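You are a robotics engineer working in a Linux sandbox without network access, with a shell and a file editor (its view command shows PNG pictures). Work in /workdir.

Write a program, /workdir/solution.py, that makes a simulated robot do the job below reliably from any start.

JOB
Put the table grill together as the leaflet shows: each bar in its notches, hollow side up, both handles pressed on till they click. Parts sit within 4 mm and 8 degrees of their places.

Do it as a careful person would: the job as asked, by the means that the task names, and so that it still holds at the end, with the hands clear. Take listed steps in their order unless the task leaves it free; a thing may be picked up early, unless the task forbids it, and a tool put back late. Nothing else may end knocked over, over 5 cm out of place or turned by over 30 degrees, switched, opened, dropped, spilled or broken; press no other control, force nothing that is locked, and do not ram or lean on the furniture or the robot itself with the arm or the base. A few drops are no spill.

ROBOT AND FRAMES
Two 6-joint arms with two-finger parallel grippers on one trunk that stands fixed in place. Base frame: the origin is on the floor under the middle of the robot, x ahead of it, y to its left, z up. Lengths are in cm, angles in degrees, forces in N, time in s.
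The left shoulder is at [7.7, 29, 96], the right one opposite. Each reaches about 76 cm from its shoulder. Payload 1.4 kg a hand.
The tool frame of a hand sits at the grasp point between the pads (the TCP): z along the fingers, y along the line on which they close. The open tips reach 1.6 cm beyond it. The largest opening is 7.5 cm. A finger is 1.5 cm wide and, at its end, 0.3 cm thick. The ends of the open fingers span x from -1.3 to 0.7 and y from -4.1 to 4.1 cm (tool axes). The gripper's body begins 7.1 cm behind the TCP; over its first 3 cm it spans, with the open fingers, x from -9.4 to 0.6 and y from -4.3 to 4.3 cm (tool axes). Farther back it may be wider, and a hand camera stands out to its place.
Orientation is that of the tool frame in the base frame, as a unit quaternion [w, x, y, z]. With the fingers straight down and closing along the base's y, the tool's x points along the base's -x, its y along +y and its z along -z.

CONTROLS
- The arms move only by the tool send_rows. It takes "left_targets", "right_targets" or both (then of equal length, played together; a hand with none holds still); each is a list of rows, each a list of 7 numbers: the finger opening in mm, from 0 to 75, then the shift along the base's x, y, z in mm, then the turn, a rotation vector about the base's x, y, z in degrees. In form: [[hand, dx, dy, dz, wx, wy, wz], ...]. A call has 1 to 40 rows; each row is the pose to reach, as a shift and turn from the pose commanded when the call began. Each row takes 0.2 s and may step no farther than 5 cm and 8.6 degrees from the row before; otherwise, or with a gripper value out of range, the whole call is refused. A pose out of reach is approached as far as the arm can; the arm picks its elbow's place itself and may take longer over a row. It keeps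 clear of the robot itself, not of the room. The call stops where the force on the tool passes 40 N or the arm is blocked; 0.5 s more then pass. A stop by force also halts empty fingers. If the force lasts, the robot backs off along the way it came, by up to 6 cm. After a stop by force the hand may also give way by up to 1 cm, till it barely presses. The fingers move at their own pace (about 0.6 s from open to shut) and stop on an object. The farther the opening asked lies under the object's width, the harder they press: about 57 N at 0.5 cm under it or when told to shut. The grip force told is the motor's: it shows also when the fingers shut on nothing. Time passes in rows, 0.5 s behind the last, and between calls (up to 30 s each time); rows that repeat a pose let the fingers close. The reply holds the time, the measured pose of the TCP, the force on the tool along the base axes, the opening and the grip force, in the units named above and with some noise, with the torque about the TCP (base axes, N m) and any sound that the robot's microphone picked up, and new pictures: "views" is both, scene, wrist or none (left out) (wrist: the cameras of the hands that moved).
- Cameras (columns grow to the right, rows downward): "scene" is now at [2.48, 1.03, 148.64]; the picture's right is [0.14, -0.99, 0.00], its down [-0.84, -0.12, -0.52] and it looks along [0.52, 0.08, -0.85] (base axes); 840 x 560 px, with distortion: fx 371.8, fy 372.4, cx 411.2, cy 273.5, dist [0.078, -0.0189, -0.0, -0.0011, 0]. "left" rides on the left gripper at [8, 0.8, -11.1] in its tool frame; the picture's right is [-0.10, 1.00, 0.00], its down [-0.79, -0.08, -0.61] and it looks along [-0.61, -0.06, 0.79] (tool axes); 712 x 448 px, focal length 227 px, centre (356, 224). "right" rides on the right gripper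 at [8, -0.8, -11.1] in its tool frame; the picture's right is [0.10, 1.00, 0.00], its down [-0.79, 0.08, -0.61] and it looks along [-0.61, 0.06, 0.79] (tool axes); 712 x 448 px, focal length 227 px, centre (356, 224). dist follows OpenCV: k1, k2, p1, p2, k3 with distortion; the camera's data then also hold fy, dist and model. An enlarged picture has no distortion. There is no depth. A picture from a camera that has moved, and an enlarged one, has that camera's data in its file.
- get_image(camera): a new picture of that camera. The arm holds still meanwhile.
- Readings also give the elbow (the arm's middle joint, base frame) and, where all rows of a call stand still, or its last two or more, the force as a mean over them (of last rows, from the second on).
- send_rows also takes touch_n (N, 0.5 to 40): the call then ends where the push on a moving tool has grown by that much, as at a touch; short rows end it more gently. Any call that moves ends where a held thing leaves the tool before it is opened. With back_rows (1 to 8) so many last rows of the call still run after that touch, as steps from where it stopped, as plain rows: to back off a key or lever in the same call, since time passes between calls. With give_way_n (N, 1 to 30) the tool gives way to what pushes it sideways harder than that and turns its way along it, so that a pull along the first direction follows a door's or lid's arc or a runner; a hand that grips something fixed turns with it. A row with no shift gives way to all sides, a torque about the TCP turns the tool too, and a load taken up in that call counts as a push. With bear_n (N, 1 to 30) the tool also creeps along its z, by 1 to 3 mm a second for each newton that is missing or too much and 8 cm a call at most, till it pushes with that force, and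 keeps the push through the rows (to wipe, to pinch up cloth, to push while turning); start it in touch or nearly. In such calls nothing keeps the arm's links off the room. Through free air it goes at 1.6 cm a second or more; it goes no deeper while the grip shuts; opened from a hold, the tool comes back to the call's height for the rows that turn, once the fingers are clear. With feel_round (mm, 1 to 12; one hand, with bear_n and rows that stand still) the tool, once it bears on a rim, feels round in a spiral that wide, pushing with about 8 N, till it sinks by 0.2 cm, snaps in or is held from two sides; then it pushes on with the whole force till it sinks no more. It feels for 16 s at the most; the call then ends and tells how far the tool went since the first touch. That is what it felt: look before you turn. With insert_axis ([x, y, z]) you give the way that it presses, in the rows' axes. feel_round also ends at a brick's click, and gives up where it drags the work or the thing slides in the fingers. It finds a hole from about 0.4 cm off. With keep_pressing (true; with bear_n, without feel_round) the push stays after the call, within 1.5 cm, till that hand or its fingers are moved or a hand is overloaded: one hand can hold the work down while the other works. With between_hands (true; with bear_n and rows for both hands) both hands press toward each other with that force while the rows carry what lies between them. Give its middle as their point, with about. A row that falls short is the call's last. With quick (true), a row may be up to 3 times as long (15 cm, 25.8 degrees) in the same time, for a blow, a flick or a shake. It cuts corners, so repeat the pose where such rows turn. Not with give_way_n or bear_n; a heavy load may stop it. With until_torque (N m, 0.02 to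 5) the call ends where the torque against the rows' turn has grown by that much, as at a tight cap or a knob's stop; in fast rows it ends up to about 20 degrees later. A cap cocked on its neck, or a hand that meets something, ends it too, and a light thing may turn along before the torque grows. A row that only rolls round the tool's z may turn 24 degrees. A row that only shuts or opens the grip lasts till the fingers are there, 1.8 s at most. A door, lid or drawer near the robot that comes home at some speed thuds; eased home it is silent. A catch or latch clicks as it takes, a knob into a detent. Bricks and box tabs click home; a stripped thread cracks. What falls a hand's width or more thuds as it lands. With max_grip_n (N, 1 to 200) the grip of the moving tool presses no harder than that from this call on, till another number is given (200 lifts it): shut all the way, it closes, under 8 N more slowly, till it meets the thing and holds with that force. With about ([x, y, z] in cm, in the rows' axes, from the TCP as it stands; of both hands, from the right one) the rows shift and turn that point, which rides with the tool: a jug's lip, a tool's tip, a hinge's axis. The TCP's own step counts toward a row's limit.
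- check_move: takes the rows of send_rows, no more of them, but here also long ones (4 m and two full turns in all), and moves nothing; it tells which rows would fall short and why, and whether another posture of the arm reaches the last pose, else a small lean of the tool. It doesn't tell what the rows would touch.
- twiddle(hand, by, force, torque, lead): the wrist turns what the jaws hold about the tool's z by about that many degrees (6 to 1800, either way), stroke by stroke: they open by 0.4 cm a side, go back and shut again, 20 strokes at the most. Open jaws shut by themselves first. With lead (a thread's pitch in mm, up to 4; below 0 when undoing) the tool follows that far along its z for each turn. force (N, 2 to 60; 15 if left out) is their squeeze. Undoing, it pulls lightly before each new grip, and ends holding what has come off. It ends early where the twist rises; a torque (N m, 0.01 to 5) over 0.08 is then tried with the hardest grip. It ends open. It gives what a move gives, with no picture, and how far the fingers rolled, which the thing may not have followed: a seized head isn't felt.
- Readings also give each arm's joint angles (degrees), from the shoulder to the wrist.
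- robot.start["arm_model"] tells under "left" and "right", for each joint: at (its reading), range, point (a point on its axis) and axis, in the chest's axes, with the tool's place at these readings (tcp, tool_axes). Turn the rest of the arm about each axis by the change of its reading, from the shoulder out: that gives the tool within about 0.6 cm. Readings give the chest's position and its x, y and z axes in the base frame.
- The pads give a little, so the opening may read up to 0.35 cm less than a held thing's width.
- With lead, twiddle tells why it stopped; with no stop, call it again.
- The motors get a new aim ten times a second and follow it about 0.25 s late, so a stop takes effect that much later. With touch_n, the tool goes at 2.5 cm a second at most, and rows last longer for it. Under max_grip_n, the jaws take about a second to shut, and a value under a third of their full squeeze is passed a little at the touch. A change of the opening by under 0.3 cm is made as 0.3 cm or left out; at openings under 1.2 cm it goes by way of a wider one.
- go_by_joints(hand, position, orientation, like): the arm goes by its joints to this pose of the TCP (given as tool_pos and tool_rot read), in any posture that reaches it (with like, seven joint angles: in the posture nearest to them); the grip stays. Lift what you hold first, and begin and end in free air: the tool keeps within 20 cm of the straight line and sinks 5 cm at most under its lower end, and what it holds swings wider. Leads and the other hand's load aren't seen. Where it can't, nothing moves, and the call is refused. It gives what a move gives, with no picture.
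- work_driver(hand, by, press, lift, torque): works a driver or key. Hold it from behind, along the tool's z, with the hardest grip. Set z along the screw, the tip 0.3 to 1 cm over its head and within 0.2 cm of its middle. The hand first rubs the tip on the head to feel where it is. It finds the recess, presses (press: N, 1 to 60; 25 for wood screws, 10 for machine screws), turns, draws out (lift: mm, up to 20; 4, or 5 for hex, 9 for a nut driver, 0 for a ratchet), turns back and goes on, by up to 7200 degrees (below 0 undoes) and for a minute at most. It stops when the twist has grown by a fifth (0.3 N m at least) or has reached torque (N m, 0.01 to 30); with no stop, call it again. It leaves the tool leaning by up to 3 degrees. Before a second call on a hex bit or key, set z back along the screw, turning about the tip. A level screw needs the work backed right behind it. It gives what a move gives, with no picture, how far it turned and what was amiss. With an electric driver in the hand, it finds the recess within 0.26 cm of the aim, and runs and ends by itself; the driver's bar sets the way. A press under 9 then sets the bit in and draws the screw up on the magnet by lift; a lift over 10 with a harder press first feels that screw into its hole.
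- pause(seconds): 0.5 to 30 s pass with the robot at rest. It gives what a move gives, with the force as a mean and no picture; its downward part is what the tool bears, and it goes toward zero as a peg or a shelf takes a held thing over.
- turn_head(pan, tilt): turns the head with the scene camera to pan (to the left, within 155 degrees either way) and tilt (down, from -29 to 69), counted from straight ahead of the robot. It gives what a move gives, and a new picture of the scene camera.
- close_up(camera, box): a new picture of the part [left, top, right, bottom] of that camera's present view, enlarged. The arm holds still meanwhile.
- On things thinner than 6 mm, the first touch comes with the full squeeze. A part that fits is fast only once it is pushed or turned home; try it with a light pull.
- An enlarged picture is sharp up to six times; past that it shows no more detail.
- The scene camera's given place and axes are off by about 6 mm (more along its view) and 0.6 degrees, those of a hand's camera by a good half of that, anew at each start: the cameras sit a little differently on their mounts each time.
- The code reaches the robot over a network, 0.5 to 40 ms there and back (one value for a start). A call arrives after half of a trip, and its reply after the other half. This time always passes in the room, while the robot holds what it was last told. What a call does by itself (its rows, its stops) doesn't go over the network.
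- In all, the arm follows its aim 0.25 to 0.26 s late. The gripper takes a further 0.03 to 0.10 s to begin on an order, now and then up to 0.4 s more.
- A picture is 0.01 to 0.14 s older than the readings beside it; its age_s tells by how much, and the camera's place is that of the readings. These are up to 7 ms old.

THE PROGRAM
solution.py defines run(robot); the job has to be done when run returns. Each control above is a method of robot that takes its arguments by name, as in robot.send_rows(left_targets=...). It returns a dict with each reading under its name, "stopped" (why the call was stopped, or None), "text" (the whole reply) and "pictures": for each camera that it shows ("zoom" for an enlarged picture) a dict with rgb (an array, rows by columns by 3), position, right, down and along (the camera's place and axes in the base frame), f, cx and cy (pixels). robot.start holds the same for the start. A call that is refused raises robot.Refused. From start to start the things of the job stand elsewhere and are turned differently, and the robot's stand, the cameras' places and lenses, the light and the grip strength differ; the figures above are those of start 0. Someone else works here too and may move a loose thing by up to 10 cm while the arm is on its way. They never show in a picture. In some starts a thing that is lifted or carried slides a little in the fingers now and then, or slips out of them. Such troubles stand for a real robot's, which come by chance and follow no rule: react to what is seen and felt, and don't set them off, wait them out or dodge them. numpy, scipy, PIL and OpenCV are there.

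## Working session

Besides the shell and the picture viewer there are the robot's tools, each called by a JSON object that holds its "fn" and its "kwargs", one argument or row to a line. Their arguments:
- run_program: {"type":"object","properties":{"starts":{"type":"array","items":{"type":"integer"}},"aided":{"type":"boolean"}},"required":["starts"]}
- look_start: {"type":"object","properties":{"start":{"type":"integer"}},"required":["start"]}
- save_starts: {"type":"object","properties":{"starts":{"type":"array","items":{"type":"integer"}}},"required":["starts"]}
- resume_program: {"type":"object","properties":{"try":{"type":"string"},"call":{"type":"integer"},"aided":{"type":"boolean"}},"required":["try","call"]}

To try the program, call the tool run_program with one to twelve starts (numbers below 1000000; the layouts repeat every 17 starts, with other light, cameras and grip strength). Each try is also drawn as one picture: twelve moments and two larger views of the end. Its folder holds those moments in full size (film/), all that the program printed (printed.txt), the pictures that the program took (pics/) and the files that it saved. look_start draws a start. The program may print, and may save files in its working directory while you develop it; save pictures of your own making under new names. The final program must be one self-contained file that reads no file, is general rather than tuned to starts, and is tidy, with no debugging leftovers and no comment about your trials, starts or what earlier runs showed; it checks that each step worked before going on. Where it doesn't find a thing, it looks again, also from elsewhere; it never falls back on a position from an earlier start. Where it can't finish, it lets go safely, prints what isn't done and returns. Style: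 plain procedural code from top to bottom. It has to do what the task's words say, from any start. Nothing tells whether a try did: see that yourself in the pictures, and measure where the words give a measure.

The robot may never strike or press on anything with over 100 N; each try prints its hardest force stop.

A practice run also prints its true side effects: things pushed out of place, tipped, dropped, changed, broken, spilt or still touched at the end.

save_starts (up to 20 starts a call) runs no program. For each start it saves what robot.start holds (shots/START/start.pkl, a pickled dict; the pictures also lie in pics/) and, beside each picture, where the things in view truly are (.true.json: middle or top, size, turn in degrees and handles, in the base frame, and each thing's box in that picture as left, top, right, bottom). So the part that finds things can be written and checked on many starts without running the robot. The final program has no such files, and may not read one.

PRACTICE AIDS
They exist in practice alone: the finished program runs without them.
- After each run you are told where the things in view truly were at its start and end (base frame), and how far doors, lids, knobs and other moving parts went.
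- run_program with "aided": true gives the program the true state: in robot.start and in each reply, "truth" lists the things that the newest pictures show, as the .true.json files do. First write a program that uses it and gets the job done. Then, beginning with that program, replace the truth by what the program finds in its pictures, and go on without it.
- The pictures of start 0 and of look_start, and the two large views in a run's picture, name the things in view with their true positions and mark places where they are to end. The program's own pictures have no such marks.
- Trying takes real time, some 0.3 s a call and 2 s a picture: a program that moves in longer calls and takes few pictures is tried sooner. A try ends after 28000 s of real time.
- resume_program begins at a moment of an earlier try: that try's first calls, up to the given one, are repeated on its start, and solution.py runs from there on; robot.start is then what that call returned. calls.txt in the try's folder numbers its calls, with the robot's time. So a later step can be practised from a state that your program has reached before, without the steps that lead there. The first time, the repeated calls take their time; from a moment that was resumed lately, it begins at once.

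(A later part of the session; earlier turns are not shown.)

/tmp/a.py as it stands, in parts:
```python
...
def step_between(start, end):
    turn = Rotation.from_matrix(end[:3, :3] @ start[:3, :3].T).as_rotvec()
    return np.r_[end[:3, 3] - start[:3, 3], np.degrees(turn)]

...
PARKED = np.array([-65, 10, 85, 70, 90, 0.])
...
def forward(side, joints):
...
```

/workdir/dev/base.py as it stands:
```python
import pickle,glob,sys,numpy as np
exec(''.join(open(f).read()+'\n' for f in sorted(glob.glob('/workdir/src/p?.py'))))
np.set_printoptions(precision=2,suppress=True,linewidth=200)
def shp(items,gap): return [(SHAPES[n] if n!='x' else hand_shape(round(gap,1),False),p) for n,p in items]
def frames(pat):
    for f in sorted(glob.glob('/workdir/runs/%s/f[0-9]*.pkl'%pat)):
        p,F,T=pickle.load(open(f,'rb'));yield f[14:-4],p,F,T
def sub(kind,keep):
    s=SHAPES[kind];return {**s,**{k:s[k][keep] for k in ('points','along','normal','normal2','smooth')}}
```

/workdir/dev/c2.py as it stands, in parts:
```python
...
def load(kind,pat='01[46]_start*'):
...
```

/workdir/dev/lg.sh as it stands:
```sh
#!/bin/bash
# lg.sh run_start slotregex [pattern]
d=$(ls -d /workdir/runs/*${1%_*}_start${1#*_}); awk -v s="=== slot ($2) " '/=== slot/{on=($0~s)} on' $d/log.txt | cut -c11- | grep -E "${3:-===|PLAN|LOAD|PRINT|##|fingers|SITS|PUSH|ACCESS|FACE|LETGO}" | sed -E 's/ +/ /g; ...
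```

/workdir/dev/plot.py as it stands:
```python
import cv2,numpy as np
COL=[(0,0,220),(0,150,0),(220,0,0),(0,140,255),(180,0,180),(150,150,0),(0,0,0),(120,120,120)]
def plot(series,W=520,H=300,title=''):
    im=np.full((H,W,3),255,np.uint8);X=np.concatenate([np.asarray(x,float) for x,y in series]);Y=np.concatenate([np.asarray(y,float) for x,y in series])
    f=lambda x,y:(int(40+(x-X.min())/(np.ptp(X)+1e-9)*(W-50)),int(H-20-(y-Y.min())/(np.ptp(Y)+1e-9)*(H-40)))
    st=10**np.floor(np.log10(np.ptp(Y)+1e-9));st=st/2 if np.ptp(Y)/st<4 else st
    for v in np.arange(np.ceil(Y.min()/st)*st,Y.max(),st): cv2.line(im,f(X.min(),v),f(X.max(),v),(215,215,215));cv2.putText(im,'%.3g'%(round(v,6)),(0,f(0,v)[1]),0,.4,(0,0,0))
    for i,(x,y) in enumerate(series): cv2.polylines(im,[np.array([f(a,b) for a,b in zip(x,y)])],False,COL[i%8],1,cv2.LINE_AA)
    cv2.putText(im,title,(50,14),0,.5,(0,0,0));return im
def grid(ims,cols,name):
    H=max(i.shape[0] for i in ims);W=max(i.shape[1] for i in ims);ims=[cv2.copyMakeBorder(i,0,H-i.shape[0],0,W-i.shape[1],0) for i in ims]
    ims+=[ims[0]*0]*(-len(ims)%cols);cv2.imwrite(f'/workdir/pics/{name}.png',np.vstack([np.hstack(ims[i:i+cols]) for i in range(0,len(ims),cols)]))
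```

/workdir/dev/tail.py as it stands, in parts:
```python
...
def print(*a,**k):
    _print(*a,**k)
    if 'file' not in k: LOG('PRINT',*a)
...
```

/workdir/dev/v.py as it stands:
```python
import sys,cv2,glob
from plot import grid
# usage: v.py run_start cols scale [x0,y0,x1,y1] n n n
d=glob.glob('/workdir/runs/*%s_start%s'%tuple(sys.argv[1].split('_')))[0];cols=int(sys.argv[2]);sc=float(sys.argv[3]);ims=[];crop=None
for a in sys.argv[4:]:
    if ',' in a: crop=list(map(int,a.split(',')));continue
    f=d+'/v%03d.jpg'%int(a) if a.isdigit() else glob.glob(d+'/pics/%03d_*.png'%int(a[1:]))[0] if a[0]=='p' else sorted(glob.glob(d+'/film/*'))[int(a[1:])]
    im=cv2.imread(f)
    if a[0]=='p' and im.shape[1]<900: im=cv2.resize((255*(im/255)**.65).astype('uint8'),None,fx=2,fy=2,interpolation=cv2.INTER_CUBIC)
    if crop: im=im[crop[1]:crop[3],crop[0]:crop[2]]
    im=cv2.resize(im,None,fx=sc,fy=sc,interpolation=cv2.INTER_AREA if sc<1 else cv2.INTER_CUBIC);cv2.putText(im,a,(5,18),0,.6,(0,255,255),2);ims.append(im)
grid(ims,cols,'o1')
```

```bash
cd /workdir; sed -n 17,26p runs/024_start30/calls.txt; cat > /tmp/q.py <<'E'
exec(open('/workdir/dev/base.py').read())
D=pickle.load(open('/workdir/runs/024_start30/D.pkl','rb'))
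for d in D:
    if d['t']=='drv' and 19<=d['n']<=24 or d['t']=='drv' and d['n'] in range(58,90): print(d['n'],d['arm'],d['q0'],'->',d['path'][-1],'got',d['q'],len(d['path']),d['F'], d['c0'])
E
python /tmp/q.py | cut -c1-250;  dev/lg.sh 024_30 '0' '.' | grep -v ' fit ' | cut -c1-210 | sed -n 70,85p
```

```text
17 29.1 s send_rows
18 31.1 s send_rows
19 31.1 s get_image
20 36.9 s send_rows
21 41.9 s send_rows
22 42.8 s send_rows
23 44.4 s send_rows
24 45.7 s send_rows
25 48.1 s send_rows
26 49.2 s send_rows
22 left [ 32.04  71.89  19.84  50.86 112.35  18.25] -> [ 3.89 59.07 70.15  9.68 97.81  2.5 ] got [ 3.89 58.97 71.44  9.24 97.76  2.45] 18 [-4.7, 0.7, -2.9] [ 32.22  71.99  19.8   50.91 112.4   18.3 ]
23 left [ 3.89 58.97 71.44  9.24 97.76  2.45] -> [ 3.89 60.84 71.44  6.19 97.76  2.45] got [ 3.89 60.67 71.53  6.84 97.75  2.45] 2 [0.3, -0.3, -2.9] [ 3.44 58.29 69.61  7.56 97.85  2.37]
24 left [ 3.89 60.67 71.53  6.84 97.75  2.45] -> [ 3.89 61.58 71.53  6.84 97.75  2.45] got [ 3.89 60.97 71.56  6.84 97.74  2.45] 2 [-1.1, -0.1, 2.0] [ 3.89 60.06 70.8   4.05 97.92  2.45]
59 right [-65.     9.3   85.96  71.25  90.57  -3.76] -> [25.07 29.14 71.65 64.7  93.86 14.58] got [25.87 29.78 70.5  65.92 94.23 15.36] 36 [1.3, -0.2, -0.7] [-65.  10.  85.  70.  90.   0.]
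61 right [25.87 29.78 70.5  65.92 94.23 15.36] -> [ 40.09  51.7   52.96  39.3  117.02  29.68] got [ 40.51  52.92  50.24  41.54 117.45  30.05] 12 [-3.7, -3.7, -0.5] [25.52 29.3  71.49 64.55 93.98 14.71]
63 right [ 40.51  52.92  50.24  41.54 117.45  30.05] -> [ 38.83  57.1   47.88  37.99 116.44  28.92] got [ 39.39  58.32  44.71  41.01 117.04  29.56] 4 [-2.1, -1.6, -0.2] [ 40.54  51.83  52.78  38.98 117.22  29.81]
64 right [ 39.39  58.32  44.71  41.01 117.04  29.56] -> [ 38.62  58.32  44.71  41.01 115.71  29.44] got [ 39.1   58.72  41.93  42.83 116.14  29.55] 1 [-7.0, -6.3, -1.2] [ 38.38  57.22  47.71  37.66 116.39  28.79]
66 right [ 39.1   58.72  41.93  42.83 116.14  29.55] -> [ 38.92  55.79  50.79  35.16 116.57  29.07] got [ 39.1   57.78  47.03  37.93 116.66  29.25] 2 [7.6, 5.8, 1.4] [ 38.17  58.19  44.63  40.81 115.66  29.31]
67 right [ 39.1   57.78  47.03  37.93 116.66  29.25] -> [ 39.1   57.78  47.03  37.93 117.22  28.79] got [ 39.25  58.13  43.6   40.49 117.53  29.06] 1 [-9.3, -9.3, -2.2] [ 38.47  55.42  50.81  34.82 116.77  28.95]
68 right [ 39.25  58.13  43.6   40.49 117.53  29.06] -> [ 38.92  55.73  50.99  34.9  116.58  29.05] got [ 39.24  57.45  47.83  37.39 116.85  29.36] 2 [1.2, 0.6, -0.4] [ 39.1   57.65  46.95  37.72 117.42  28.66]
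69 right [ 39.24  57.45  47.83  37.39 116.85  29.36] -> [ 39.24  57.45  47.83  37.39 117.71  28.91] got [ 39.34  57.52  45.49  39.18 117.73  28.96] 1 [-6.9, -7.5, -1.3] [ 38.47  55.35  51.01  34.56 116.53  29.05]
70 right [ 39.34  57.52  45.49  39.18 117.73  28.96] -> [ 38.92  55.72  51.04  34.76 116.58  29.04] got [ 39.02  56.56  48.43  36.99 116.52  29.26] 2 [-1.8, -2.6, -0.2] [ 39.24  57.32  47.75  37.19 117.92  28.78]
71 right [ 39.02  56.56  48.43  36.99 116.52  29.26] -> [ 39.02  59.23  48.43  36.99 116.52  29.26] got [ 39.22  59.57  46.21  38.73 116.55  29.55] 4 [-6.0, -6.9, -0.4] [ 38.47  55.34  51.06  34.42 116.53  29.17]
72 right [ 39.22  59.57  46.21  38.73 116.55  29.55] -> [ 38.91  57.92  51.75  33.64 116.55  29.05] got [ 39.04  58.51  48.95  36.34 116.55  29.06] 2 [0.8, 0.8, 1.5] [ 39.02  59.86  48.35  36.79 116.6   29.26]
74 right [ 39.12  59.21  46.33  39.44 116.55  29.55] -> [ 39.12  58.52  42.16  43.9  116.55  29.55] got [ 39.16  59.36  39.65  46.58 116.55  29.65] 4 [-1.4, -0.8, -2.6] [ 39.04  58.39  48.87  36.14 116.63  29.05]
 ## 77 None right hand out of reach, approached as far as the arm can: row 2 (row 2: the arm is stretched; short by 1.3 cm and 2.0 degrees)
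PRINT the right arm fell short
 ## 78 None right hand out of reach, approached as far as the arm can: row 5 (row 5: the arm is stretched; short by 0.4 cm and 0.0 degrees)
PRINT the right arm fell short
PRINT the right arm fell short
PRINT the right arm fell short
PRINT the right arm fell short
PRINT the right arm fell short
PRINT the right arm fell short
PRINT the right arm fell short
PRINT not done: the pan of step 1 is not in its place
PRINT not done: the grate of step 2 is not in its place
PRINT not done: the cup of step 3 is not in its place
PRINT not done: the gutter of step 4 is not in its place
PRINT not done: the bar of step 5 is not in its place
PRINT not done: the bar of step 6 is not in its place
```

View /workdir/runs/024_start30/film.png

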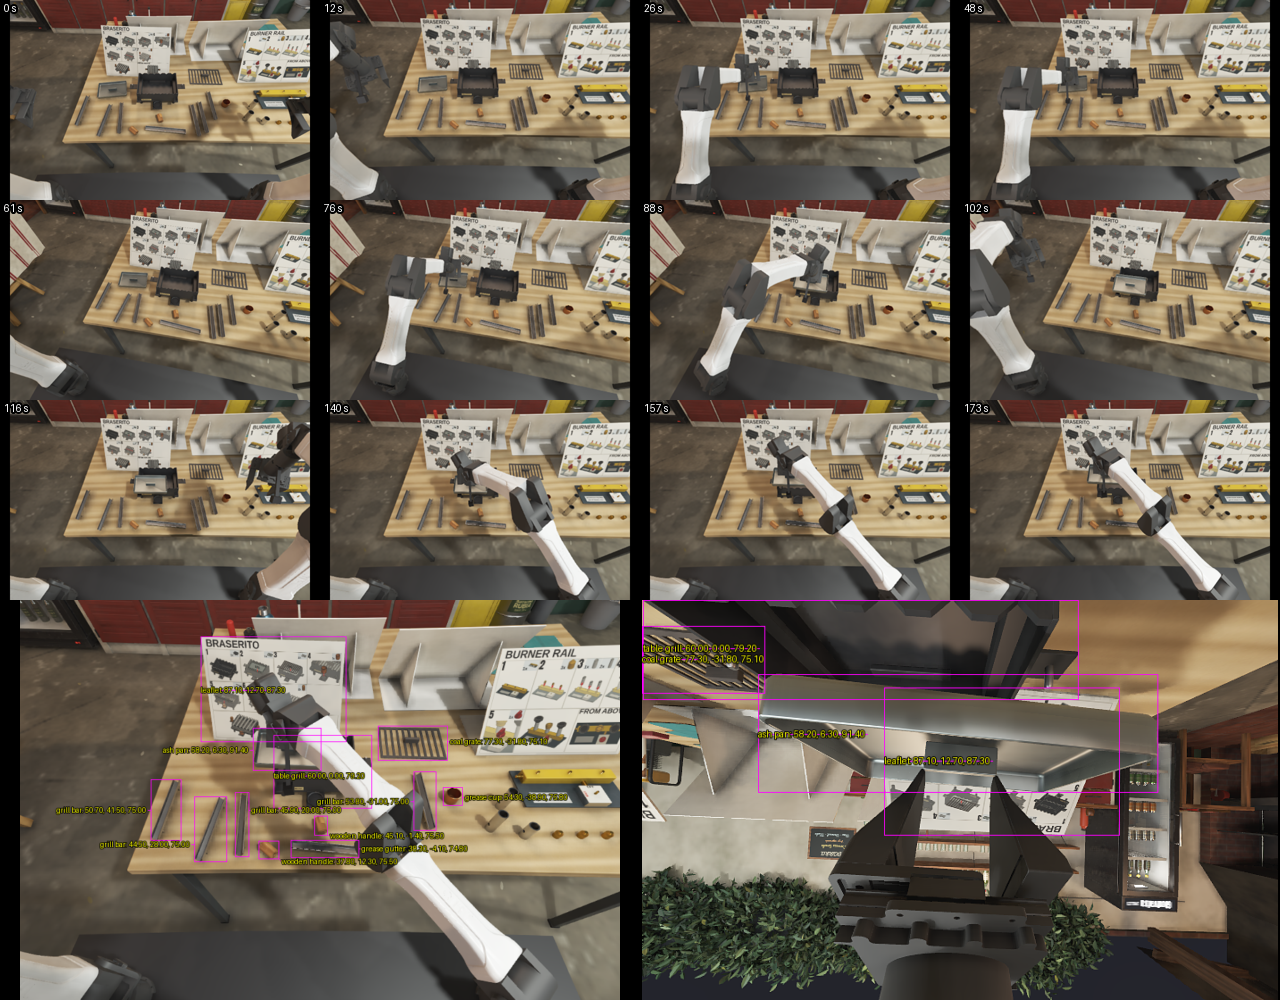

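```bash
cd /workdir; dev/lg.sh 024_21 '1' '.' | grep -v ' fit ' | cut -c1-190 | head -34; cat > /tmp/q.py <<'E'
exec(open('/workdir/dev/base.py').read())
for r in sorted(glob.glob('/workdir/runs/02[34]_*')):
  D=pickle.load(open(r+'/D.pkl','rb'));o=[]
  for a,s in (('left',1),('right',-1)):
    d=next((d for d in D if d['t']=='drv' and d['arm']==a),None)
    if d: o.append('%s %s'%(d['q0']-PARKED,step_between(forward(s,d['path'][-1]),forward(s,d['q']))[:3]))
  print(r[14:],*o)
E
python /tmp/q.py | sed 's/  */ /g'
```

```text
=== slot 1 grate call 41
 INSPECT 42 grate [74.02 -17.64 73.99] roll -0 -> -1 None -1:1169 -1:1169
PLAN grate 5.9 right (73.1 -18.1 76.2 y23 t52 l1) (56.2 7.3 86.7 y33 t51 l0) stopover
 travel (44.0 -3.9 96.0 y10 t15 l0) [0.28 0.12 0.06 0.3 -0.53 0.02] q [35. 41. 52. 74. 96. 24.] L13.8:2.0
 locate [0.25 -0.01 -0.7 -5.25 2.25 1.67] err [0.33 1.25 0.52 2.83 2.73 -1.9 1.08 1.37 0.46]
 travel (71.2 -18.8 81.2 y23 t52 l1) [0.38 0.18 0.55 0.12 -0.93 0.15] q [5. 62. 60. 3. 73. -9.] L13.8:2.0
 locate [0.34 0.32 0.02 0.61 -0.19 -0.12] err [0.66 1.27 0.18 2.72 2.68 -1.13 1.31 1.25 0.24]
 glide [1.85 0.65 -2.09] left [-0.21 -0.1 -0.12] want [0.68 7.03 -8.39 0. 1.17 -0.17] short [-0.04 -0.17 0.25 0.52 0.06 -0.13]
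 locate [0.04 0.06 0.09 -0.09 -0.12 0.08] err [0.69 1.2 0.16 2.72 2.71 -1.25 1.33 1.29 0.25]
 glide [0.25 -0.09 -0.1 ] left [-0.05 -0.05 -0.05] want [0. 0.32 0. -0.99 0.37 -0.24] short [0. -0.07 0.2 -0.02 0.08 -0.24]
 glide [-0.7 -0.08 -2.44] left [0.08 0.01 0.17] want [0. 2.16 0. 0. 0. 0. ] short [0. -0.01 -0.35 0.29 0. 0. ]
 fingers 0 0.99 58.1
 ## 55 stopped in row 8 (right hand): the arm was blocked; the commanded pose is now the measured one
PRINT the right arm stopped in row 8 (right hand): the arm was blocked; the commanded pose is now the measured one
 travel (72.9 -18.1 78.6 y23 t51 l0) [-0.88 -0.19 -1.24 -0.17 2.28 -0.26] q [6. 69. 50. 4. 74. -9.] L4.5:2.0
 glide [-0.95 -0.2 -3.09] left [-0.51 0.01 -1.41] want [0. 2.63 0. 0.18 0.27 0. ] short [0. 1.39 -0.57 0.75 -0.21 0. ]
 glide [-0.51 0.01 -1.41] left [-0.17 0.02 -0.07] want [0. 1.19 0. 0.16 -0.19 0.09] short [0. -0.18 0.33 0.16 -0.1 0.09]
 glide [-0.36 -0.04 -1.06] left [-0.44 -0.05 -0.55] want [0. 0.93 0. 0. 0. 0. ] short [0. 0.22 0.03 0.93 0.01 -0. ]
 PUSH 1 [74.27 -17.63 74.23] [0.1 0.01 -0.03] 
 LETGO grate [74.37 -17.62 74.2 ]
 fingers 3 2.97 0.1
 glide [-0. 0.01 3. ] left [-0.85 -0.11 -1.16] want [0. -3.51 0. 3.51 0. 0.11] short [0. 0.43 0.01 2.33 0. -0.09]
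 travel (20.6 -58.3 101.0 y-64 t11 l-3) [-0.31 -0.34 -0.6 1. 0.03 -0.31] q [-64. 9. 85. 70. 91. 1.] L13.8:2.0
table gri(62,16,3) cup(45,4,1) bar(46,-10,173) bar(45,-4,175) gut(37,12,98) han(36,36,-11 r89) gra(74,-18,113) han(41,28,29 r88) bar(50,36,177) bar(44
=== slot 1 grate call 68
 INSPECT 69 grate [73.96 -17.62 73.83] roll 0 -> -1 None -1:1028 -1:1023
PLAN grate 4.3 right (73.0 -18.1 76.0 y23 t52 l1) (55.9 7.4 86.7 y23 t51 l0) stopover
 travel (71.2 -18.8 81.0 y23 t52 l1) [0.35 -0.04 0.91 0.16 -1.12 -0.12] q [5. 62. 61. 3. 73. -9.] L13.8:2.0
 locate [-0.25 -0.04 -0.28 0.28 0.34 0.12] err [0.63 1.25 0.4 2.71 2.37 -1.13 1.23 1.22 0.17]
 glide [2.42 0.75 -1.44] left [-0.01 0.05 0.03] want [0.67 7.29 -9.78 0. 1.12 0.52] short [0.08 0.17 -0.62 0.74 0.25 0.42]
 locate [0.05 -0.03 0.17 0.12 -0.11 0.02] err [0.6 1.14 0.37 2.72 2.26 -1.07 1.23 1.19 0.19]
 glide [0.45 0.11 -0.02] left [-0.31 -0.02 -0.62] want [0. 0.52 0. -2.03 0. 0.81] short [0. 0.28 0.35 0.21 0.01 0.2 ]
 glide [-0.33 -0.02 -0.62] left [0.01 -0. -0.15] want [0. 0.37 0. 0.7 0. 0.18] short [0. 0.3 -0.36 0.19 0. -0.02]
 glide [-0.73 -0.08 -2.53] left [0.02 0. 0.39] want [0. 2.24 0. 0. 0. 0. ] short [0. -0.58 0.41 -0.05 0. 0. ]
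023_start0 [ 0.16 1.04 -0.42 0.56 0.98 1.34] [ 0.35 -0.11 0.12] [0. 0.8 1.08 0.57 0.47 1.15] [0.13 0.05 0.02]
023_start1 [ 0.01 -0.84 1.04 0.76 0.46 1.05] [ 0.07 0.13 -0.1 ] [ 0.02 0.97 -0.37 0.76 0.55 1.25] [0.43 0.21 0.11]
023_start13 [0.1 1.04 0.63 0.77 1.06 1.35] [-0.05 -0.02 -0.09] [ 0. -0.94 1.35 0.97 0.46 -3.75] [-0.11 -0.02 -0.09]
023_start15 [ 0.12 -0.31 1.13 0.62 0.85 1.35] [-0.04 -0.04 0.01] [ 0. -0.83 1. 0.82 0.58 -2.86] [ 0.25 0.05 -0.06]
023_start16 [ 0.09 -0.7 1.05 0.74 0.76 1.15] [ 0.26 -0.06 -0.12] [ 0. -0.92 1.34 0.95 0.06 -2.15] [0.04 0.01 0.02]
023_start2 [0.03 0.72 1.27 0.44 0.85 1.35] [ 0.02 0.02 -0.09] [ 0. 1.02 -0.78 0.79 0.85 1.25] [ 0.06 0.22 -0.09]
023_start3 [ 0.13 -0.76 1.04 0.9 0.45 -2.55] [ 0.09 -0.06 -0.09] [ 0.17 -0.79 0.97 0.75 0.37 1.14] [ 0.19 -0.01 -0.04]
023_start4 [ 0.03 -0.77 0.95 0.71 0.9 0.84] [ 0.2 -0.2 -0.06] [ 0.06 -0.3 1.34 0.73 0.13 -1.65] [-0.22 0.06 -0.04]
023_start5 [ 0. -0.76 0.92 1.08 0.32 -2.74] [ 0.11 -0.03 -0.06] [0.07 1.05 0.51 0.76 0. 0.74] [ 0.06 0.04 -0.05]
023_start6 [ 0. -0.63 0.88 1.11 0.44 -3.05] [ 0.05 0.01 -0.11] [ 0.12 0.99 -0.58 0.64 0.45 1.25] [ 0.28 0.13 -0.08]
023_start7 [ 0. 1.07 -0.74 0.9 0.96 1.25] [ 0.03 -0.01 -0.19] [ 0.23 -0.83 1.05 0.76 0.25 1.05] [0.13 0.05 0.03]
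023_start9 [0.1 1.02 0.74 0.71 0.56 1.15] [ 0.09 -0.08 -0.08] [ 0.04 -0.31 1.16 0.56 0.94 1.15] [0.22 0.03 0.01]
024_start19 [ 0. -0.8 1.36 1.55 0.47 -3.86] [ 0.01 -0.03 -0.04] [ 0. -0.97 1.38 0.74 0.67 -3.06] [ 0.01 0.16 -0.01]
024_start21 [ 0.01 -0.77 1.01 0.68 1. 0.74] [ 0.07 -0.01 -0.12] [ 0.06 -0.32 1.22 0.83 0.08 -1.56] [-0.28 -0.12 -0.06]
024_start22 [ 0. -0.95 1.26 0.81 0.47 -2.66] [ 0.07 -0.12 -0.05] [ 0.12 0.84 -0.71 0.67 0.55 1.05] [ 0.19 0.07 -0.09]
024_start23 [ 0.09 1.01 -0.86 1.04 0.56 1.15] [-0.02 0.09 -0.21]
024_start25 [0.04 1.02 1.3 0.57 0.64 0.65] [-0.01 -0.06 -0.06] [ 0. 0.9 -0.68 0.84 0.66 1.35] [-0.01 0.12 -0.05]
024_start27 [ 0.09 -0.89 1.35 0.83 0.67 -2.55] [ 0.04 0.05 -0.11] [ 0. -0.97 1.28 1.05 0.23 -4.55] [-0.04 0.04 -0.14]
024_start28 [ 0.01 -0.8 1. 1.39 0.46 -5.55] [-0.04 -0.04 -0.07] [ 0.06 1.07 -0.78 0.96 0.23 1.36] [0.08 0.15 0.01]
024_start29 [ 0.06 -0.7 1.15 0.54 0.58 1.14] [ 0.14 -0.16 -0.17] [ 0. -0.88 0.99 1.06 0.46 -3.05] [ 0.25 0.12 -0.01]
024_start30 [ 0.03 -0.79 1.07 1.46 0.75 -2.85] [-0.06 0.05 -0.1 ] [ 0. -0.7 0.96 1.25 0.57 -3.76] [-0.26 0.46 0.05]
024_start31 [ 0.18 -0.92 1.34 0.64 0.17 0.94] [ 0.09 0. -0.16] [ 0.11 -0.93 1.2 0.71 0.46 -1.95] [-0.17 -0.03 0.07]
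```

```bash
cd /workdir; dev/lg.sh 024_23 '0|1' '===|PLAN|ACCESS|INSPECT|table|locate' | cut -c1-230 | head -16; dev/lg.sh 024_27 '3|4' '===|PLAN|ACCESS|INSPECT|LOAD|LOWER|PUSH|SITS|PRINT|locate' | cut -c1-170 | head -48
```

```text
=== slot 0 pan call 5
 INSPECT 6 pan [65.47 27.62 74.6 ] roll -0 -> 1 None -0:266 1:203
PLAN pan 2.4 left (65.0 27.6 76.7 y0 t47 l1) (61.7 -0.5 80.0 y-3 t46 l0) 
 locate [1.01 -0.55 -0.09 -1.09 0.44 0.88] err [-0.15 0.48 -0.25 -0.25 -0.96 1. 0.91 -0.24 0.12]
 locate [0.06 0.19 -0.1 0.11 0.22 -0.3 ] err [-0.18 0.72 -0.65 0.13 -1.12 0.71 0.93 -0.04 0.08]
 locate [0.1 0.03 0.06 0.05 0.03 0. ] err [-0.21 0.63 -0.66 0.26 -1.11 0.65 1.04 -0.05 0.08]
 locate [-0.05 -0.03 0.03 -0.15 0.22 -0.04] err [-0.21 0.59 -0.67 0.52 -1.25 0.74 1.06 -0.04 0.13]
 locate [0.34 -0.03 -0.46 0.76 0.35 -0.25] err [-0.54 0.86 -0.15 0.15 -1.29 -0.04 1.31 -0.48 0.22]
 locate [0.01 -0.04 0.07 -0.17 -0.68 0. ] err [-0.44 0.93 -0.06 -0.69 -1.05 -0.12 1.15 -0.36 0.22]
 locate [-0.05 0.06 0.26 0.01 0.09 -0.07] err [-0.47 0.76 -0.17 -0.36 -1.15 -0.16 1.15 -0.34 0.32]
table gri(62,-0,-3) bar(49,-21,174) cup(62,-28,4) han(43,13,-100 r89) han(44,-14,-38 r88) bar(48,19,0) bar(47,24,1) gra(80,-32,28) bar(44,-37,146) gut
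=== slot 1 grate call 45
 INSPECT 46 grate [81.39 -32.85 74.47] roll -0 -> -2 None -1:1088 -2:859
PLAN grate inf
ACCESS
table gri(62,-0,-3) han(43,13,79 r88) bar(49,-20,174) bar(48,19,0) han(44,-14,-38 r88) cup(62,-28,-2) bar(48,24,1) bar(44,-37,146) gra(80,-32,28) bar(
=== slot 3 gutter call 174
 INSPECT 175 gutter [37.9 -0.13 74.03] roll -0 -> -1 None -1:321 -1:279 -109:148 -90:83 67:63 179:56
PLAN gutter 0.7 right (36.4 -2.6 76.0 y83 t25 l-1) (52.0 -6.7 83.2 y89 t25 l0) 
 locate [0.15 -0.09 -0.23 -0.35 -0.15 0.04] err [-0.2 0.08 0.13 1.36 -0.56 4.72 1.16 -1.36 -0.45]
 locate [0.03 -0.09 -0. -0.1 0.01 -0.04] err [-0.23 0.07 0.16 1.42 -0.49 4.7 1.19 -1.39 -0.44]
 locate [-0.09 0.01 0.16 -0.04 -0.05 -0.13] err [-0.2 -0.07 0.14 1.53 -0.37 4.83 1.09 -1.38 -0.37]
 LOAD 186 est [-25.23 3.78 2.29] tilt 2 slid 0.2 1
 locate [-0.06 0.23 0. 0.34 0.2 -0.09] err [-0.14 -0.12 0.29 1.36 -0.73 5.08 1.12 -1.29 -0.36]
 LOAD 189 est [-11.07 0.26 9.55] tilt 1 slid 0.0 0
 locate [0.02 -0.08 0.03 -0.07 0.11 -0.03] err [-0.17 -0.15 0.32 1.49 -0.71 5.08 1.18 -1.31 -0.34]
 LOAD 192 est [-9.15 -0.01 8.8 ] tilt 0 slid 0.0 0
 PUSH 1.5 [53.26 -4.13 81.54] [0. -0.01 -0. ] 
 LOWER True gutter [0. 0.] [0.05 -0.03 0.38 -0.12 0.78 0.11]
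 locate [0.01 -0.04 0.22 -0.13 -0.01 0.01] err [-0.16 -0.3 0.29 1.73 -0.6 5.05 1.23 -1.3 -0.25]
 SITS True 200 gutter est [-9.31 0.05 7.18] tilt 0 0.75 0.76 0.78
=== slot 4 bar call 207
 INSPECT 208 bar [50. -39.3 74.06] roll 0 -> 0 None 1:217 0:209 -165:-10 179:-53 -103:-62 92:-116
PLAN bar 5.4 right (46.3 -39.0 77.0 y9 t31 l0) (58.8 -12.3 86.1 y-1 t30 l0) 
 locate [-0.13 0.09 0.2 0.7 -0.48 -0.38] err [-0.34 -0.45 0.66 1.1 -1.19 5.63 1.05 -1.29 -0.07]
 locate [-0.02 0.09 -0.02 -0.14 -0.09 0.08] err [-0.3 -0.42 0.68 0.94 -1.11 5.55 1. -1.19 -0.08]
 locate [0.06 -0.03 0.07 -0.1 -0.1 -0.05] err [-0.3 -0.46 0.64 0.9 -1.02 5.55 1.01 -1.18 -0.06]
 LOAD 218 est [-12.25 -34.64 2.68] tilt 2 slid 0.1 0
 locate [-0.41 -0.09 -0.26 -0.26 0.11 -0.04] err [-0.04 -0.3 0.55 1.06 -0.7 5.71 0.69 -1.41 -0.2 ]
 LOAD 221 est [-0.18 -8.93 13.33] tilt 1 slid 0.1 0
 locate [-0.03 -0.06 -0.24 0.01 0.21 -0.05] err [-0.07 -0.13 0.62 1.02 -0.76 5.77 0.69 -1.45 -0.25]
 LOAD 223 est [0.1 -9.05 11.1 ] tilt 0 slid 0.1 0
 PUSH 1.5 [62.33 -13.4 84.21] [-0.01 -0. -0. ] 
 LOWER False bar [0. 0.] [0.04 -0.08 1.13 -0.22 0.75 -0.22]
 locate [0. -0.01 0.18 0.07 -0.09 0.04] err [-0.08 -0.25 0.57 1.08 -0.81 5.74 0.68 -1.47 -0.21]
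 LOAD 230 est [-0.01 -8.89 11.23] tilt 1 slid 0.0 1
 PUSH 1.5 [62.39 -13.18 84.33] [0.01 -0.03 0.01] 
 LOWER False bar [-0.22 0. ] [0.12 0.12 1.25 0.31 -0.24 0.04]
 locate [0.01 0.01 -0.01 -0.08 0. 0.03] err [-0.07 -0.24 0.57 1.09 -0.76 5.69 0.7 -1.45 -0.21]
 LOAD 234 est [0.26 -9. 10.88] tilt 1 slid 0.1 0
 PUSH 1.5 [62.46 -13.41 84.19] [0. 0. 0.01] 
 LOWER False bar [0.22 0. ] [0.19 -0.08 1.12 -0.17 -0.72 0. ]
 locate [-0.04 -0.01 -0.11 -0.13 0.09 -0.08] err [-0.06 -0.17 0.61 1.11 -0.64 5.73 0.68 -1.42 -0.23]
 LOAD 239 est [0.23 -8.65 11.07] tilt 3 slid 0.1 1
 PUSH 1.5 [62.37 -13.09 84.12] [0. -0.01 0. ] 
 LOWER False bar [0. 0.22] [0.1 0.23 1.04 -0.72 -1.73 -0.04]
 locate [0.01 0.01 0.06 0.22 -0.02 0.16] err [-0.08 -0.22 0.58 1.07 -0.9 5.66 0.68 -1.47 -0.22]
 LOAD 245 est [0.21 -9.06 11.56] tilt 3 slid 0.0 0
 PUSH 1.5 [62.42 -13.55 83.8 ] [0. -0. 0.] 
 LOWER False bar [0. -0.22] [0.15 -0.23 0.72 0.72 -1.42 0. ]
PRINT the bar does not go down into its place
 PUSH 1 [49.01 -38.71 73.97] [0.01 -0. 0. ] 
=== slot 4 bar call 261
 INSPECT 262 bar [50.68 -39.11 74.07] roll 0 -> 0 None 1:189 0:175 -166:-2 91:-65 -89:-94 -102:-98
```

```bash
cd /workdir; sed -n 75,190p src/p3.py; cat src/p2.py
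```

```text
def contrast_mask(mask, width):
    """Weights that take the mean inside the mask less the mean of a band around it."""
    band = cv2.dilate(mask, np.ones((2 * width + 1,) * 2, np.uint8)) - mask
    return np.float32(mask / max(mask.sum(), 1) - band / max(band.sum(), 1))


def guesses(view, kind, colours, table):
    """Poses on the table where the colours suit this kind of part, best first."""
    height, eye = (6 if kind == 'grill' else 1.3), view['pose'][:3, 3]
    top = top_view(view, colours, height)
    half = int((SHAPES[kind]['radius'] + 3) / CELL)
    yaws = {'grill': range(-40, 41, 5), 'cup': [0], 'handle': range(0, 180, 20)}.get(kind, range(0, 180, 4))
    scores = []
    for yaw in yaws:
        rays = [apply(resting(kind, 55, 0, yaw), solid) - eye for solid in SHAPES[kind]['solids']]
        shadows = [eye + ray * (TABLE + height - eye[2]) / ray[:, 2:] - (55, 0, 0) for ray in rays]
        mask = silhouette((2 * half + 1,) * 2, [shadow[:, 1::-1] / CELL + half for shadow in shadows])
        scores.append(cv2.filter2D(top, -1, contrast_mask(mask, 4)))
    best, which = np.max(scores, 0) * table * (GRID[..., 0] < 88), np.argmax(scores, 0)
    found = []
    while best.max() > .25 and len(found) < COUNTS[kind] + (4 if kind in LONG else 2):
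        cell = np.unravel_index(best.argmax(), best.shape)
        found.append(resting(kind, *GRID[cell], yaws[which[cell]]))
        outline = (apply(found[-1], SHAPES[kind]['corners'])[:, :2] - GRID[0, 0]) / CELL
        best[cv2.dilate(silhouette(best.shape[::-1], [outline[:, ::-1]]), np.ones((7, 7), np.uint8)) > 0] = 0
    return found


def obstacle_points(view, layers, things):
    """Points on whatever else stands on the table: columns that are unlike bare wood from foot to top."""
    unknown = unexplained(view, things)
    tops = cv2.morphologyEx(np.float32(layers['odd'] & unknown), cv2.MORPH_OPEN, np.ones((7, 7), np.uint8))
    sides = np.float32((layers['odd'] | layers['dim']) & unknown)
    standing, heights = layers['table'] > 0, np.zeros(GRID.shape[:2])
    for height in np.arange(0, 8.1, .5):
        standing &= top_view(view, sides, height) > .5
        heights[standing & (top_view(view, tops, height) > .5)] = height
    heights, cells = cv2.dilate(heights, np.ones((3, 3), np.uint8))[::3, ::3], GRID[::3, ::3]
    return np.vstack([np.column_stack([cells[heights > drop], TABLE + heights[heights > drop] - drop])
                      for drop in np.arange(0, 8, 1.5)])


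def new_thing(kind, place):
    return {'kind': kind, 'pose': place, 'slot': None}


def bodies_of(things):
    return [(SHAPES[thing['kind']], thing['pose']) for thing in things]


def assembly(world):
    """The grill and the parts that sit in it."""
    return [thing for thing in world['things'] if thing['kind'] == 'grill' or thing['slot'] is not None]


def head_view(robot, world, pan):
    """One large picture of the table, with the camera's pose trued up on the grill, and the grill's pose."""
    world['head'] = make_view(robot.turn_head(pan=pan, tilt=55)['pictures']['scene'])
    view = make_view(stitched([enlarged(robot, world['head'], box((24, 95), ys, (TABLE,)))
                               for ys in ((0, 66), (-60, 8))]))
    known, bodies, layers = world['things'][0]['pose'], bodies_of(assembly(world)), colour_layers(view)
    fits = [fit(view, [(shape, guess @ inv(known) @ place) for shape, place in bodies], guess, (1, 1, 1.2, .8, .8, 3))
            for guess in [known, *guesses(view, 'grill', layers['grill'], layers['table'])]]
    seen, score = max(fits, key=second)
    if score < .5:
        raise Trouble('the grill is not to be seen')
    grill = resting('grill', *seen[:2, 3], yaw_of(seen))
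    view['pose'] = world['head']['pose'] = grill @ inv(seen) @ view['pose']
    return view, grill


def overlap(kind, place, other):
    """Whether a part at this place would share its room with another thing."""
    points = apply(inv(other['pose']) @ place, SHAPES[kind]['points'])
    corners = SHAPES[other['kind']]['corners']
    return ((points > corners.min(0) - .2) & (points < corners.max(0) + .2)).all(1).mean() > .3


def best_lie(view, kind, place, screens):
    """The most likely pose for a part about here, which may lie any way up, flat or askew."""
    x, y, _ = apply(place, SHAPES[kind]['middle'])
    starts = [resting(kind, x, y, yaw_of(place) + turn, roll) for roll in ROLLS[kind]
              for turn in (range(0, 180, 30) if kind in ROUND and roll % 180 else [0])]
    tries = [(start, ON_TABLE, 1) for start in starts]
    tries += [(moved(start, (0, 0, 1)), ASKEW, .7) for start in starts if kind not in ROUND]
    fits = [(fit_part(view, kind, start, spread, screens)[0], trust) for start, spread, trust in tries]
    return max(fits, key=lambda item: item[1] * evidence(view, kind, item[0], screens))[0]


def find_on_table(view, layers, things, fallen):
    """Adds the parts that are still missing from things: those that lie as usual, or else those that fell."""
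    screens, unknown, candidates = bodies_of(things), unexplained(view, things), []
    for kind in missing(things):
        colours = layers[kind] * unknown if fallen else layers[kind]
        for guess in guesses(view, kind, colours, layers['table']):
            if fallen:
                place = best_lie(view, kind, guess, screens)
                score = match(view, SHAPES[kind], place, screens)
            else:
                place, score = max((fit_part(view, kind, moved(guess, (0, 0, 0, 0, 0, turn)), ON_TABLE, screens)
                                    for turn in ((0, 180) if kind == 'handle' else (0,))), key=second)
            colour = (contrast_mask(covered(view, kind, place), 6) * colours).sum()
            if score > .52 and score + colour > 1.13 or fallen and score > .65 and colour > .15:
                candidates.append((score + colour, kind, place))
    for _, kind, place in sorted(candidates, key=first, reverse=True):
        if kind in missing(things) and not any(overlap(kind, place, other) for other in things[1:]):
            things.append(new_thing(kind, place))


def missing(things):
    return [kind for kind, count in COUNTS.items() if sum(thing['kind'] == kind for thing in things) < count]


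# ---------------------------------------------------------------- matching edge models to pictures

def make_view(picture):
    """The camera's data, the log picture and maps of edge strength for eight directions."""
    camera = pose(picture['position'])
    axes = np.column_stack([picture['right'], picture['down'], picture['along']])
    camera[:3, :3] = Rotation.from_matrix(axes).as_matrix()
    image = cv2.GaussianBlur(np.log(np.float32(picture['rgb']) + 20), (0, 0), .8)
    noise = 3 * np.median(norm(image[::3, 1:] - image[::3, :-1], axis=2))
    return {'pose': camera, 'image': image, 'noise': noise, 'f': picture['f'],
            'centre': np.array([picture['cx'], picture['cy']]) - .5,
            'size': np.array(image.shape[1::-1]), 'edges': {}}


def edge_maps(view, blur):
    if not view['edges']:
        dx, dy = (cv2.Sobel(view['image'], -1, k, 1 - k) / 8 for k in (1, 0))
        xx, yy, xy = (dx * dx).sum(2), (dy * dy).sum(2), (dx * dy).sum(2)
        angle = np.arctan2(2 * xy, xx - yy)
        strength = (xx + yy) / (xx + yy + view['noise'] ** 2 + .03 ** 2)
        view['edges'][0] = [strength * np.exp(4 * np.cos(angle - np.float32(k * np.pi / 4)) - 4)
                            for k in range(8)]
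    if blur not in view['edges']:
        view['edges'][blur] = np.sqrt([cv2.GaussianBlur(m, (0, 0), blur) for m in view['edges'][0]])
    return view['edges'][blur]


def project(view, points):
    local = apply(inv(view['pose']), points)
    return view['centre'] + view['f'] * local[..., :2] / np.maximum(local[..., 2:], .5)


def hidden(shape, place, eye, points):
    """Which points the shape at this place hides from the eye."""
    eye, points = apply(inv(place), eye), apply(inv(place), points)
    rays = points - eye
    nearest = np.clip(-(rays @ eye) / (rays * rays).sum(1), 0, 1)
    near = norm(eye + nearest[:, None] * rays, axis=1) < shape['radius']
    planes = shape['planes']
    slope = rays[near] @ planes[:, :3].T
    with np.errstate(all='ignore'):
        crossing = -(planes[:, :3] @ eye + planes[:, 3] + .03) / slope
    enter = np.maximum.reduceat(np.where(slope < 0, crossing, -np.inf), shape['starts'], 1)
    leave = np.minimum.reduceat(np.where(slope > 0, crossing, np.inf), shape['starts'], 1)
    near[near] = (np.maximum(enter, 0) < np.minimum(leave, 1)).any(1)
    return near


def visible_edges(view, bodies, screens=(), outline_only=False):
    """Points, three pixels apart, and directions of the edges seen on bodies, given as (shape, pose)."""
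    eye, found = view['pose'][:3, 3], []
    for shape, place in bodies:
        sight = apply(inv(place), eye) - shape['points']
        outline = ((sight * shape['normal']).sum(1) > 0) != ((sight * shape['normal2']).sum(1) > 0)
        keep = outline if outline_only else outline | ~shape['smooth']
        found.append(np.hstack([apply(place, shape['points'][keep]), shape['along'][keep] @ place[:3, :3].T]))
    edges = np.vstack(found)
    edges = edges[(edges[:, :3] - eye) @ view['pose'][:3, 2] > 2]
    ends = np.r_[0, np.cumsum(norm(project(view, edges[:, :3] + edges[:, 3:] / 2)
                                   - project(view, edges[:, :3] - edges[:, 3:] / 2), axis=1))]
    piece, part = np.divmod(np.interp(np.arange(0, ends[-1], 3), ends, np.arange(len(ends))), 1)
    edges = edges[piece.astype(int)]
    edges[:, :3] += (part[:, None] - .5) * edges[:, 3:]
    pixels = project(view, edges[:, :3])
    edges = edges[((pixels > 3) & (pixels < view['size'] - 4)).all(1)]
    for shape, place in [*screens, *bodies]:
        edges = edges[~hidden(shape, place, eye, edges[:, :3])]
    return edges


def linearise(view, edges, frame):
    """Pixels and normals of edges given in a frame, and how the pixels follow a step of that frame."""
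    points = apply(frame, edges[:, :3])
    pixels = project(view, points)
    tangent = project(view, points + .01 * edges[:, 3:] @ frame[:3, :3].T) - pixels
    normal = tangent[:, ::-1] * (1, -1) / (norm(tangent, axis=1)[:, None] + 1e-9)
    shift = np.stack([project(view, points + .01 * axis) - pixels for axis in np.eye(3)], 2) / .01
    spin = np.radians(np.cross((points - frame[:3, 3])[:, None], shift))
    return pixels, normal, np.concatenate([shift, spin], 2)


def edge_peaks(view, pixels, normal, reach):
    """Offsets and weights of the picture's edges along each normal."""
    offsets = np.arange(-reach - 1, reach + 1.01, .5)
    line = pixels[:, None] + offsets[:, None] * normal[:, None]
    profile = 0
    for side in (-1.5, 0, 1.5):
        at = np.float32(line + side * normal[:, None, ::-1] * (1, -1))
        profile += cv2.remap(view['image'], at, None, cv2.INTER_CUBIC, borderMode=cv2.BORDER_REPLICATE) / 3
    slope = norm(profile[:, 2:] - profile[:, :-2], axis=2)
    before, middle, after = slope[:, :-2], slope[:, 1:-1], slope[:, 2:]
    peak = (middle > before) & (middle >= after) & (middle > view['noise'])
    offsets = offsets[2:-2] + .25 * (before - after) / np.minimum(before - 2 * middle + after, -1e-9)
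    return np.where(peak, offsets, 0), np.where(peak, middle ** 2 / (middle ** 2 + .01), 0)


def search(view, edges, frame, spread):
    """A rough match by a narrowing random search; spread holds the likely error of each coordinate."""
    edges = edges[RANDOM.permutation(len(edges))[:250]]
    pixels, normal, slopes = linearise(view, edges, frame)
    direction = np.round(np.arctan2(normal[:, 1], normal[:, 0]) * 8 / np.pi).astype(int) % 8
    slopes = np.float32(slopes * spread).transpose(1, 2, 0)
    scale = np.sqrt((slopes ** 2).mean((0, 2)))
    tries = RANDOM.normal(size=(2500, 6)).astype(np.float32)
    for blur in (6, 6, 3, 3, 1.5, 1.5):
        u, v = (np.clip(pixels[:, k] + tries @ slopes[k] + .5, 0, view['size'][k] - 1).astype(int) for k in (0, 1))
        score = edge_maps(view, blur)[direction, v, u].mean(1) - .002 * (tries ** 2).sum(1)
        best = tries[np.argsort(-score)[:60]]
        jitter = RANDOM.normal(size=(900, 6)) * np.minimum(.7 * blur / (scale + 1e-9), .5)
        tries = np.float32(np.vstack([best, np.repeat(best, 15, 0) + jitter]))
    return moved(frame, best[0] * spread)


def refine(view, edges, frame, prior, spread, widths):
    """Gauss-Newton match with soft choice among edges; gives the frame and the share that matched."""
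    for width in widths:
        pixels, normal, slopes = linearise(view, edges, frame)
        slopes = (slopes * normal[:, :, None]).sum(1) * spread
        offsets, strengths = edge_peaks(view, pixels, normal, int(3 * width + 1))
        start, step = step_between(prior, frame) / spread, np.zeros(6)
        for _ in range(4):
            weights = strengths * np.exp(-.5 * ((offsets - (slopes @ step)[:, None]) / width) ** 2)
            total = weights.sum(1)
            wanted = (weights * offsets).sum(1) / (total + 1e-9)
            weighted = slopes.T * total / (total + .15)
            step = np.linalg.solve(weighted @ slopes + 2 * np.eye(6), weighted @ wanted - 2 * start)
        frame = moved(frame, step * spread)
    return frame, np.mean(total / (total + .15))


def fit(view, bodies, frame, spread, screens=(), rough=True, outline_only=False):
    """Moves the bodies as one, with the frame, to where the picture shows them.

    Gives the frame's new pose and the share of the edges that matched."""
    spread, prior, score = np.array(spread, float) + 1e-4, frame, 0.0
    for stage in range(0 if rough else 1, 3):
        change = frame @ inv(prior)
        edges = visible_edges(view, [(shape, change @ place) for shape, place in bodies], screens, outline_only)
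        if len(edges) < 20:
            return prior, 0.0
        edges = np.hstack([apply(inv(frame), edges[:, :3]), edges[:, 3:] @ frame[:3, :3]])
        if stage == 0:
            frame = search(view, edges, frame, spread)
        else:
            frame, score = refine(view, edges, frame, prior, spread, (2.5, 1.8) if stage == 1 else (1.2, .9, .8))
    return frame, score


def fit_part(view, kind, place, spread, screens=()):
    return fit(view, [(SHAPES[kind], place)], place, spread, screens)


def match(view, shape, place, screens):
    """The share of a shape's edges that the picture shows right at this place."""
    return fit(view, [(shape, place)], place, np.zeros(6), screens, rough=False)[1]


def drain_hole(view, place, screens):
    """1 if the gutter's drain hole shows where it should, -1 if it doesn't, and 0 if it would be hidden."""
    eye, mouths = view['pose'][:3, 3], apply(place, box((0,), (0,), (-.05, .25)))
    if any(hidden(shape, other, eye, mouths).all() for shape, other in [(SHAPES['gutter'], place), *screens]):
        return 0
    spots = box(np.linspace(-.2, .2, 9), (0,), (.1,))[:, None] + box((0, .55, -.55), (0,), (0,))
    colours = cv2.remap(view['image'], np.float32(project(view, apply(place, spots))), None, cv2.INTER_LINEAR)
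    return np.sign(norm(colours[:, 1:] - colours[:, :1], axis=2).min(1).max() - .2)


def likeness(view, kind, place, screens):
    """How well the picture shows the part at this place; a long one's ends count for half."""
    shapes = [SHAPES[kind]]
    if kind in LONG and len(visible_edges(view, [(ends_of(kind), place)], screens)) >= 20:
        shapes.append(ends_of(kind))
    return np.mean([match(view, shape, place, screens) for shape in shapes])


def evidence(view, kind, place, screens):
    """How much of the picture's detail speaks for the part at this place."""
    share = likeness(view, kind, place, screens) + (.12 * drain_hole(view, place, screens) if kind == 'gutter' else 0)
    return (share - .5) * len(visible_edges(view, [(SHAPES[kind], place)], screens))
```

```bash
cd /workdir/dev; python v.py 024_27 2 0.65 192 200 223 245; cd ..; dev/lg.sh 024_27 '3' '.' | tail -32 | cut -c1-170
```

```text
 v189 fit gutter 1 0.71 291 [-0.02 -0.01 0.08 -0.53 -0.12 0.13]
 LOAD 189 est [-11.07 0.26 9.55] tilt 1 slid 0.0 0
 glide [1.67 -0.32 -0.02] left [-0.03 0.04 -0.11] want [-0.96 3.72 -6.72 2.97 0.4 -1.1 ] short [0.05 0.15 -0.05 0.02 -0. -0.15]
 glide [0.21 0.16 -0.81] left [0. 0.02 0.06] want [0. 1.02 0. -1.02 -0.14 -0.26] short [0. -0.07 0. 0.02 -0.04 -0.07]
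 v192 fit grill 4 0.74 2940 [-0.02 0.07 -0.04 0.07 -0.11 0.03]
 locate [0.02 -0.08 0.03 -0.07 0.11 -0.03] err [-0.17 -0.15 0.32 1.49 -0.71 5.08 1.18 -1.31 -0.34]
 v192 fit gutter 1 0.71 299 [0.01 0.01 -0.03 -0.11 0.09 -0.09]
 v192 fit gutter 1 0.72 290 [0.01 0.02 -0.12 -0.76 -0.21 -0.21]
 LOAD 192 est [-9.15 -0.01 8.8 ] tilt 0 slid 0.0 0
 glide [-0.04 0.09 0.02] left [-0.04 0.06 0.02] want [0. 0. 0. 0. -0.3 -0.24] short [0. -0.01 0. 0.03 -0.21 -0.23]
 glide [-0.29 -0.14 -1.24] left [-0. -0. 0.04] want [0. 1.39 0. 0. 0. 0. ] short [0. -0.03 -0.02 0.04 0. 0.01]
 glide [0.18 0.17 0.06] left [0.05 0.06 0.02] want [0. 0. 0. -0.52 -0.21 0. ] short [0. 0. 0. -0.16 -0.1 0. ]
 glide [-0.14 -0.07 -0.55] left [-0.14 -0.07 -0.53] want [0. 0.62 0. 0. 0. 0. ] short [0. 0.59 0. 0.01 0. 0. ]
 PUSH 1.5 [53.26 -4.13 81.54] [0. -0.01 -0. ] 
 LOWER True gutter [0. 0.] [0.05 -0.03 0.38 -0.12 0.78 0.11]
 LETGO gutter [53.26 -4.14 81.54]
 fingers 1.5 1.51 0.0
 glide [-0.02 -0.01 3.4 ] left [-0.12 -0.06 0.09] want [0. -1.23 -5.41 6.25 0. 0. ] short [0. -0.59 0.87 -0.35 0. 0. ]
 v200 fit grill 4 0.72 3076 [-0.01 0.03 -0.25 0.13 0.01 -0.01]
 locate [0.01 -0.04 0.22 -0.13 -0.01 0.01] err [-0.16 -0.3 0.29 1.73 -0.6 5.05 1.23 -1.3 -0.25]
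 v200 fit gutter 1 0.75 353 [0.05 0.05 0.02 -0.1 -0.02 0.28]
 v200 fit gutter 1 0.76 351 [0.05 0.04 0.03 -0.13 -0.02 0.25]
 v200 fit gutter 1 0.78 345 [0.06 -0.01 -0. -0.78 -0.03 0.13]
 SITS True 200 gutter est [-9.31 0.05 7.18] tilt 0 0.75 0.76 0.78
 travel (21.4 -60.7 101.2 y-70 t13 l2) [0.08 -0.31 -0.19 -0.33 -0.11 -0.14] q [-65. 10. 85. 71. 90. -0.] L13.8:2.0
 v207 fit grill 5 0.76 3255 [-0.09 -0.01 0.57 -0.78 1.1 0.03]
 v207 fit grill 5 0.76 3245 [-1.03 0.17 0.57 -0.81 1.2 -1.31]
 v207 fit grill 5 0.14 252 [3.45 0.46 6.01 0.3 1.16 4.72]
 v207 fit grill 5 0.33 2841 [-1.1 -0.91 -1.16 0.69 1.87 -4.8 ]
 v207 fit cup 1 0.83 83 [-0.35 -0.01 -0.02 0.01 0.05 0. ]
 v207 fit gutter 1 0.82 404 [0.14 -0.21 0.01 -0.09 0.05 1.33]
table gri(62,-4,-1) han(41,-17,-109 r89) han(44,15,-119 r88) bar(46,19,-0) bar(49,24,6) bar(49,33,13) bar(50,-26,3) bar(49,-39,8) bar(47,-30,-0) 
```

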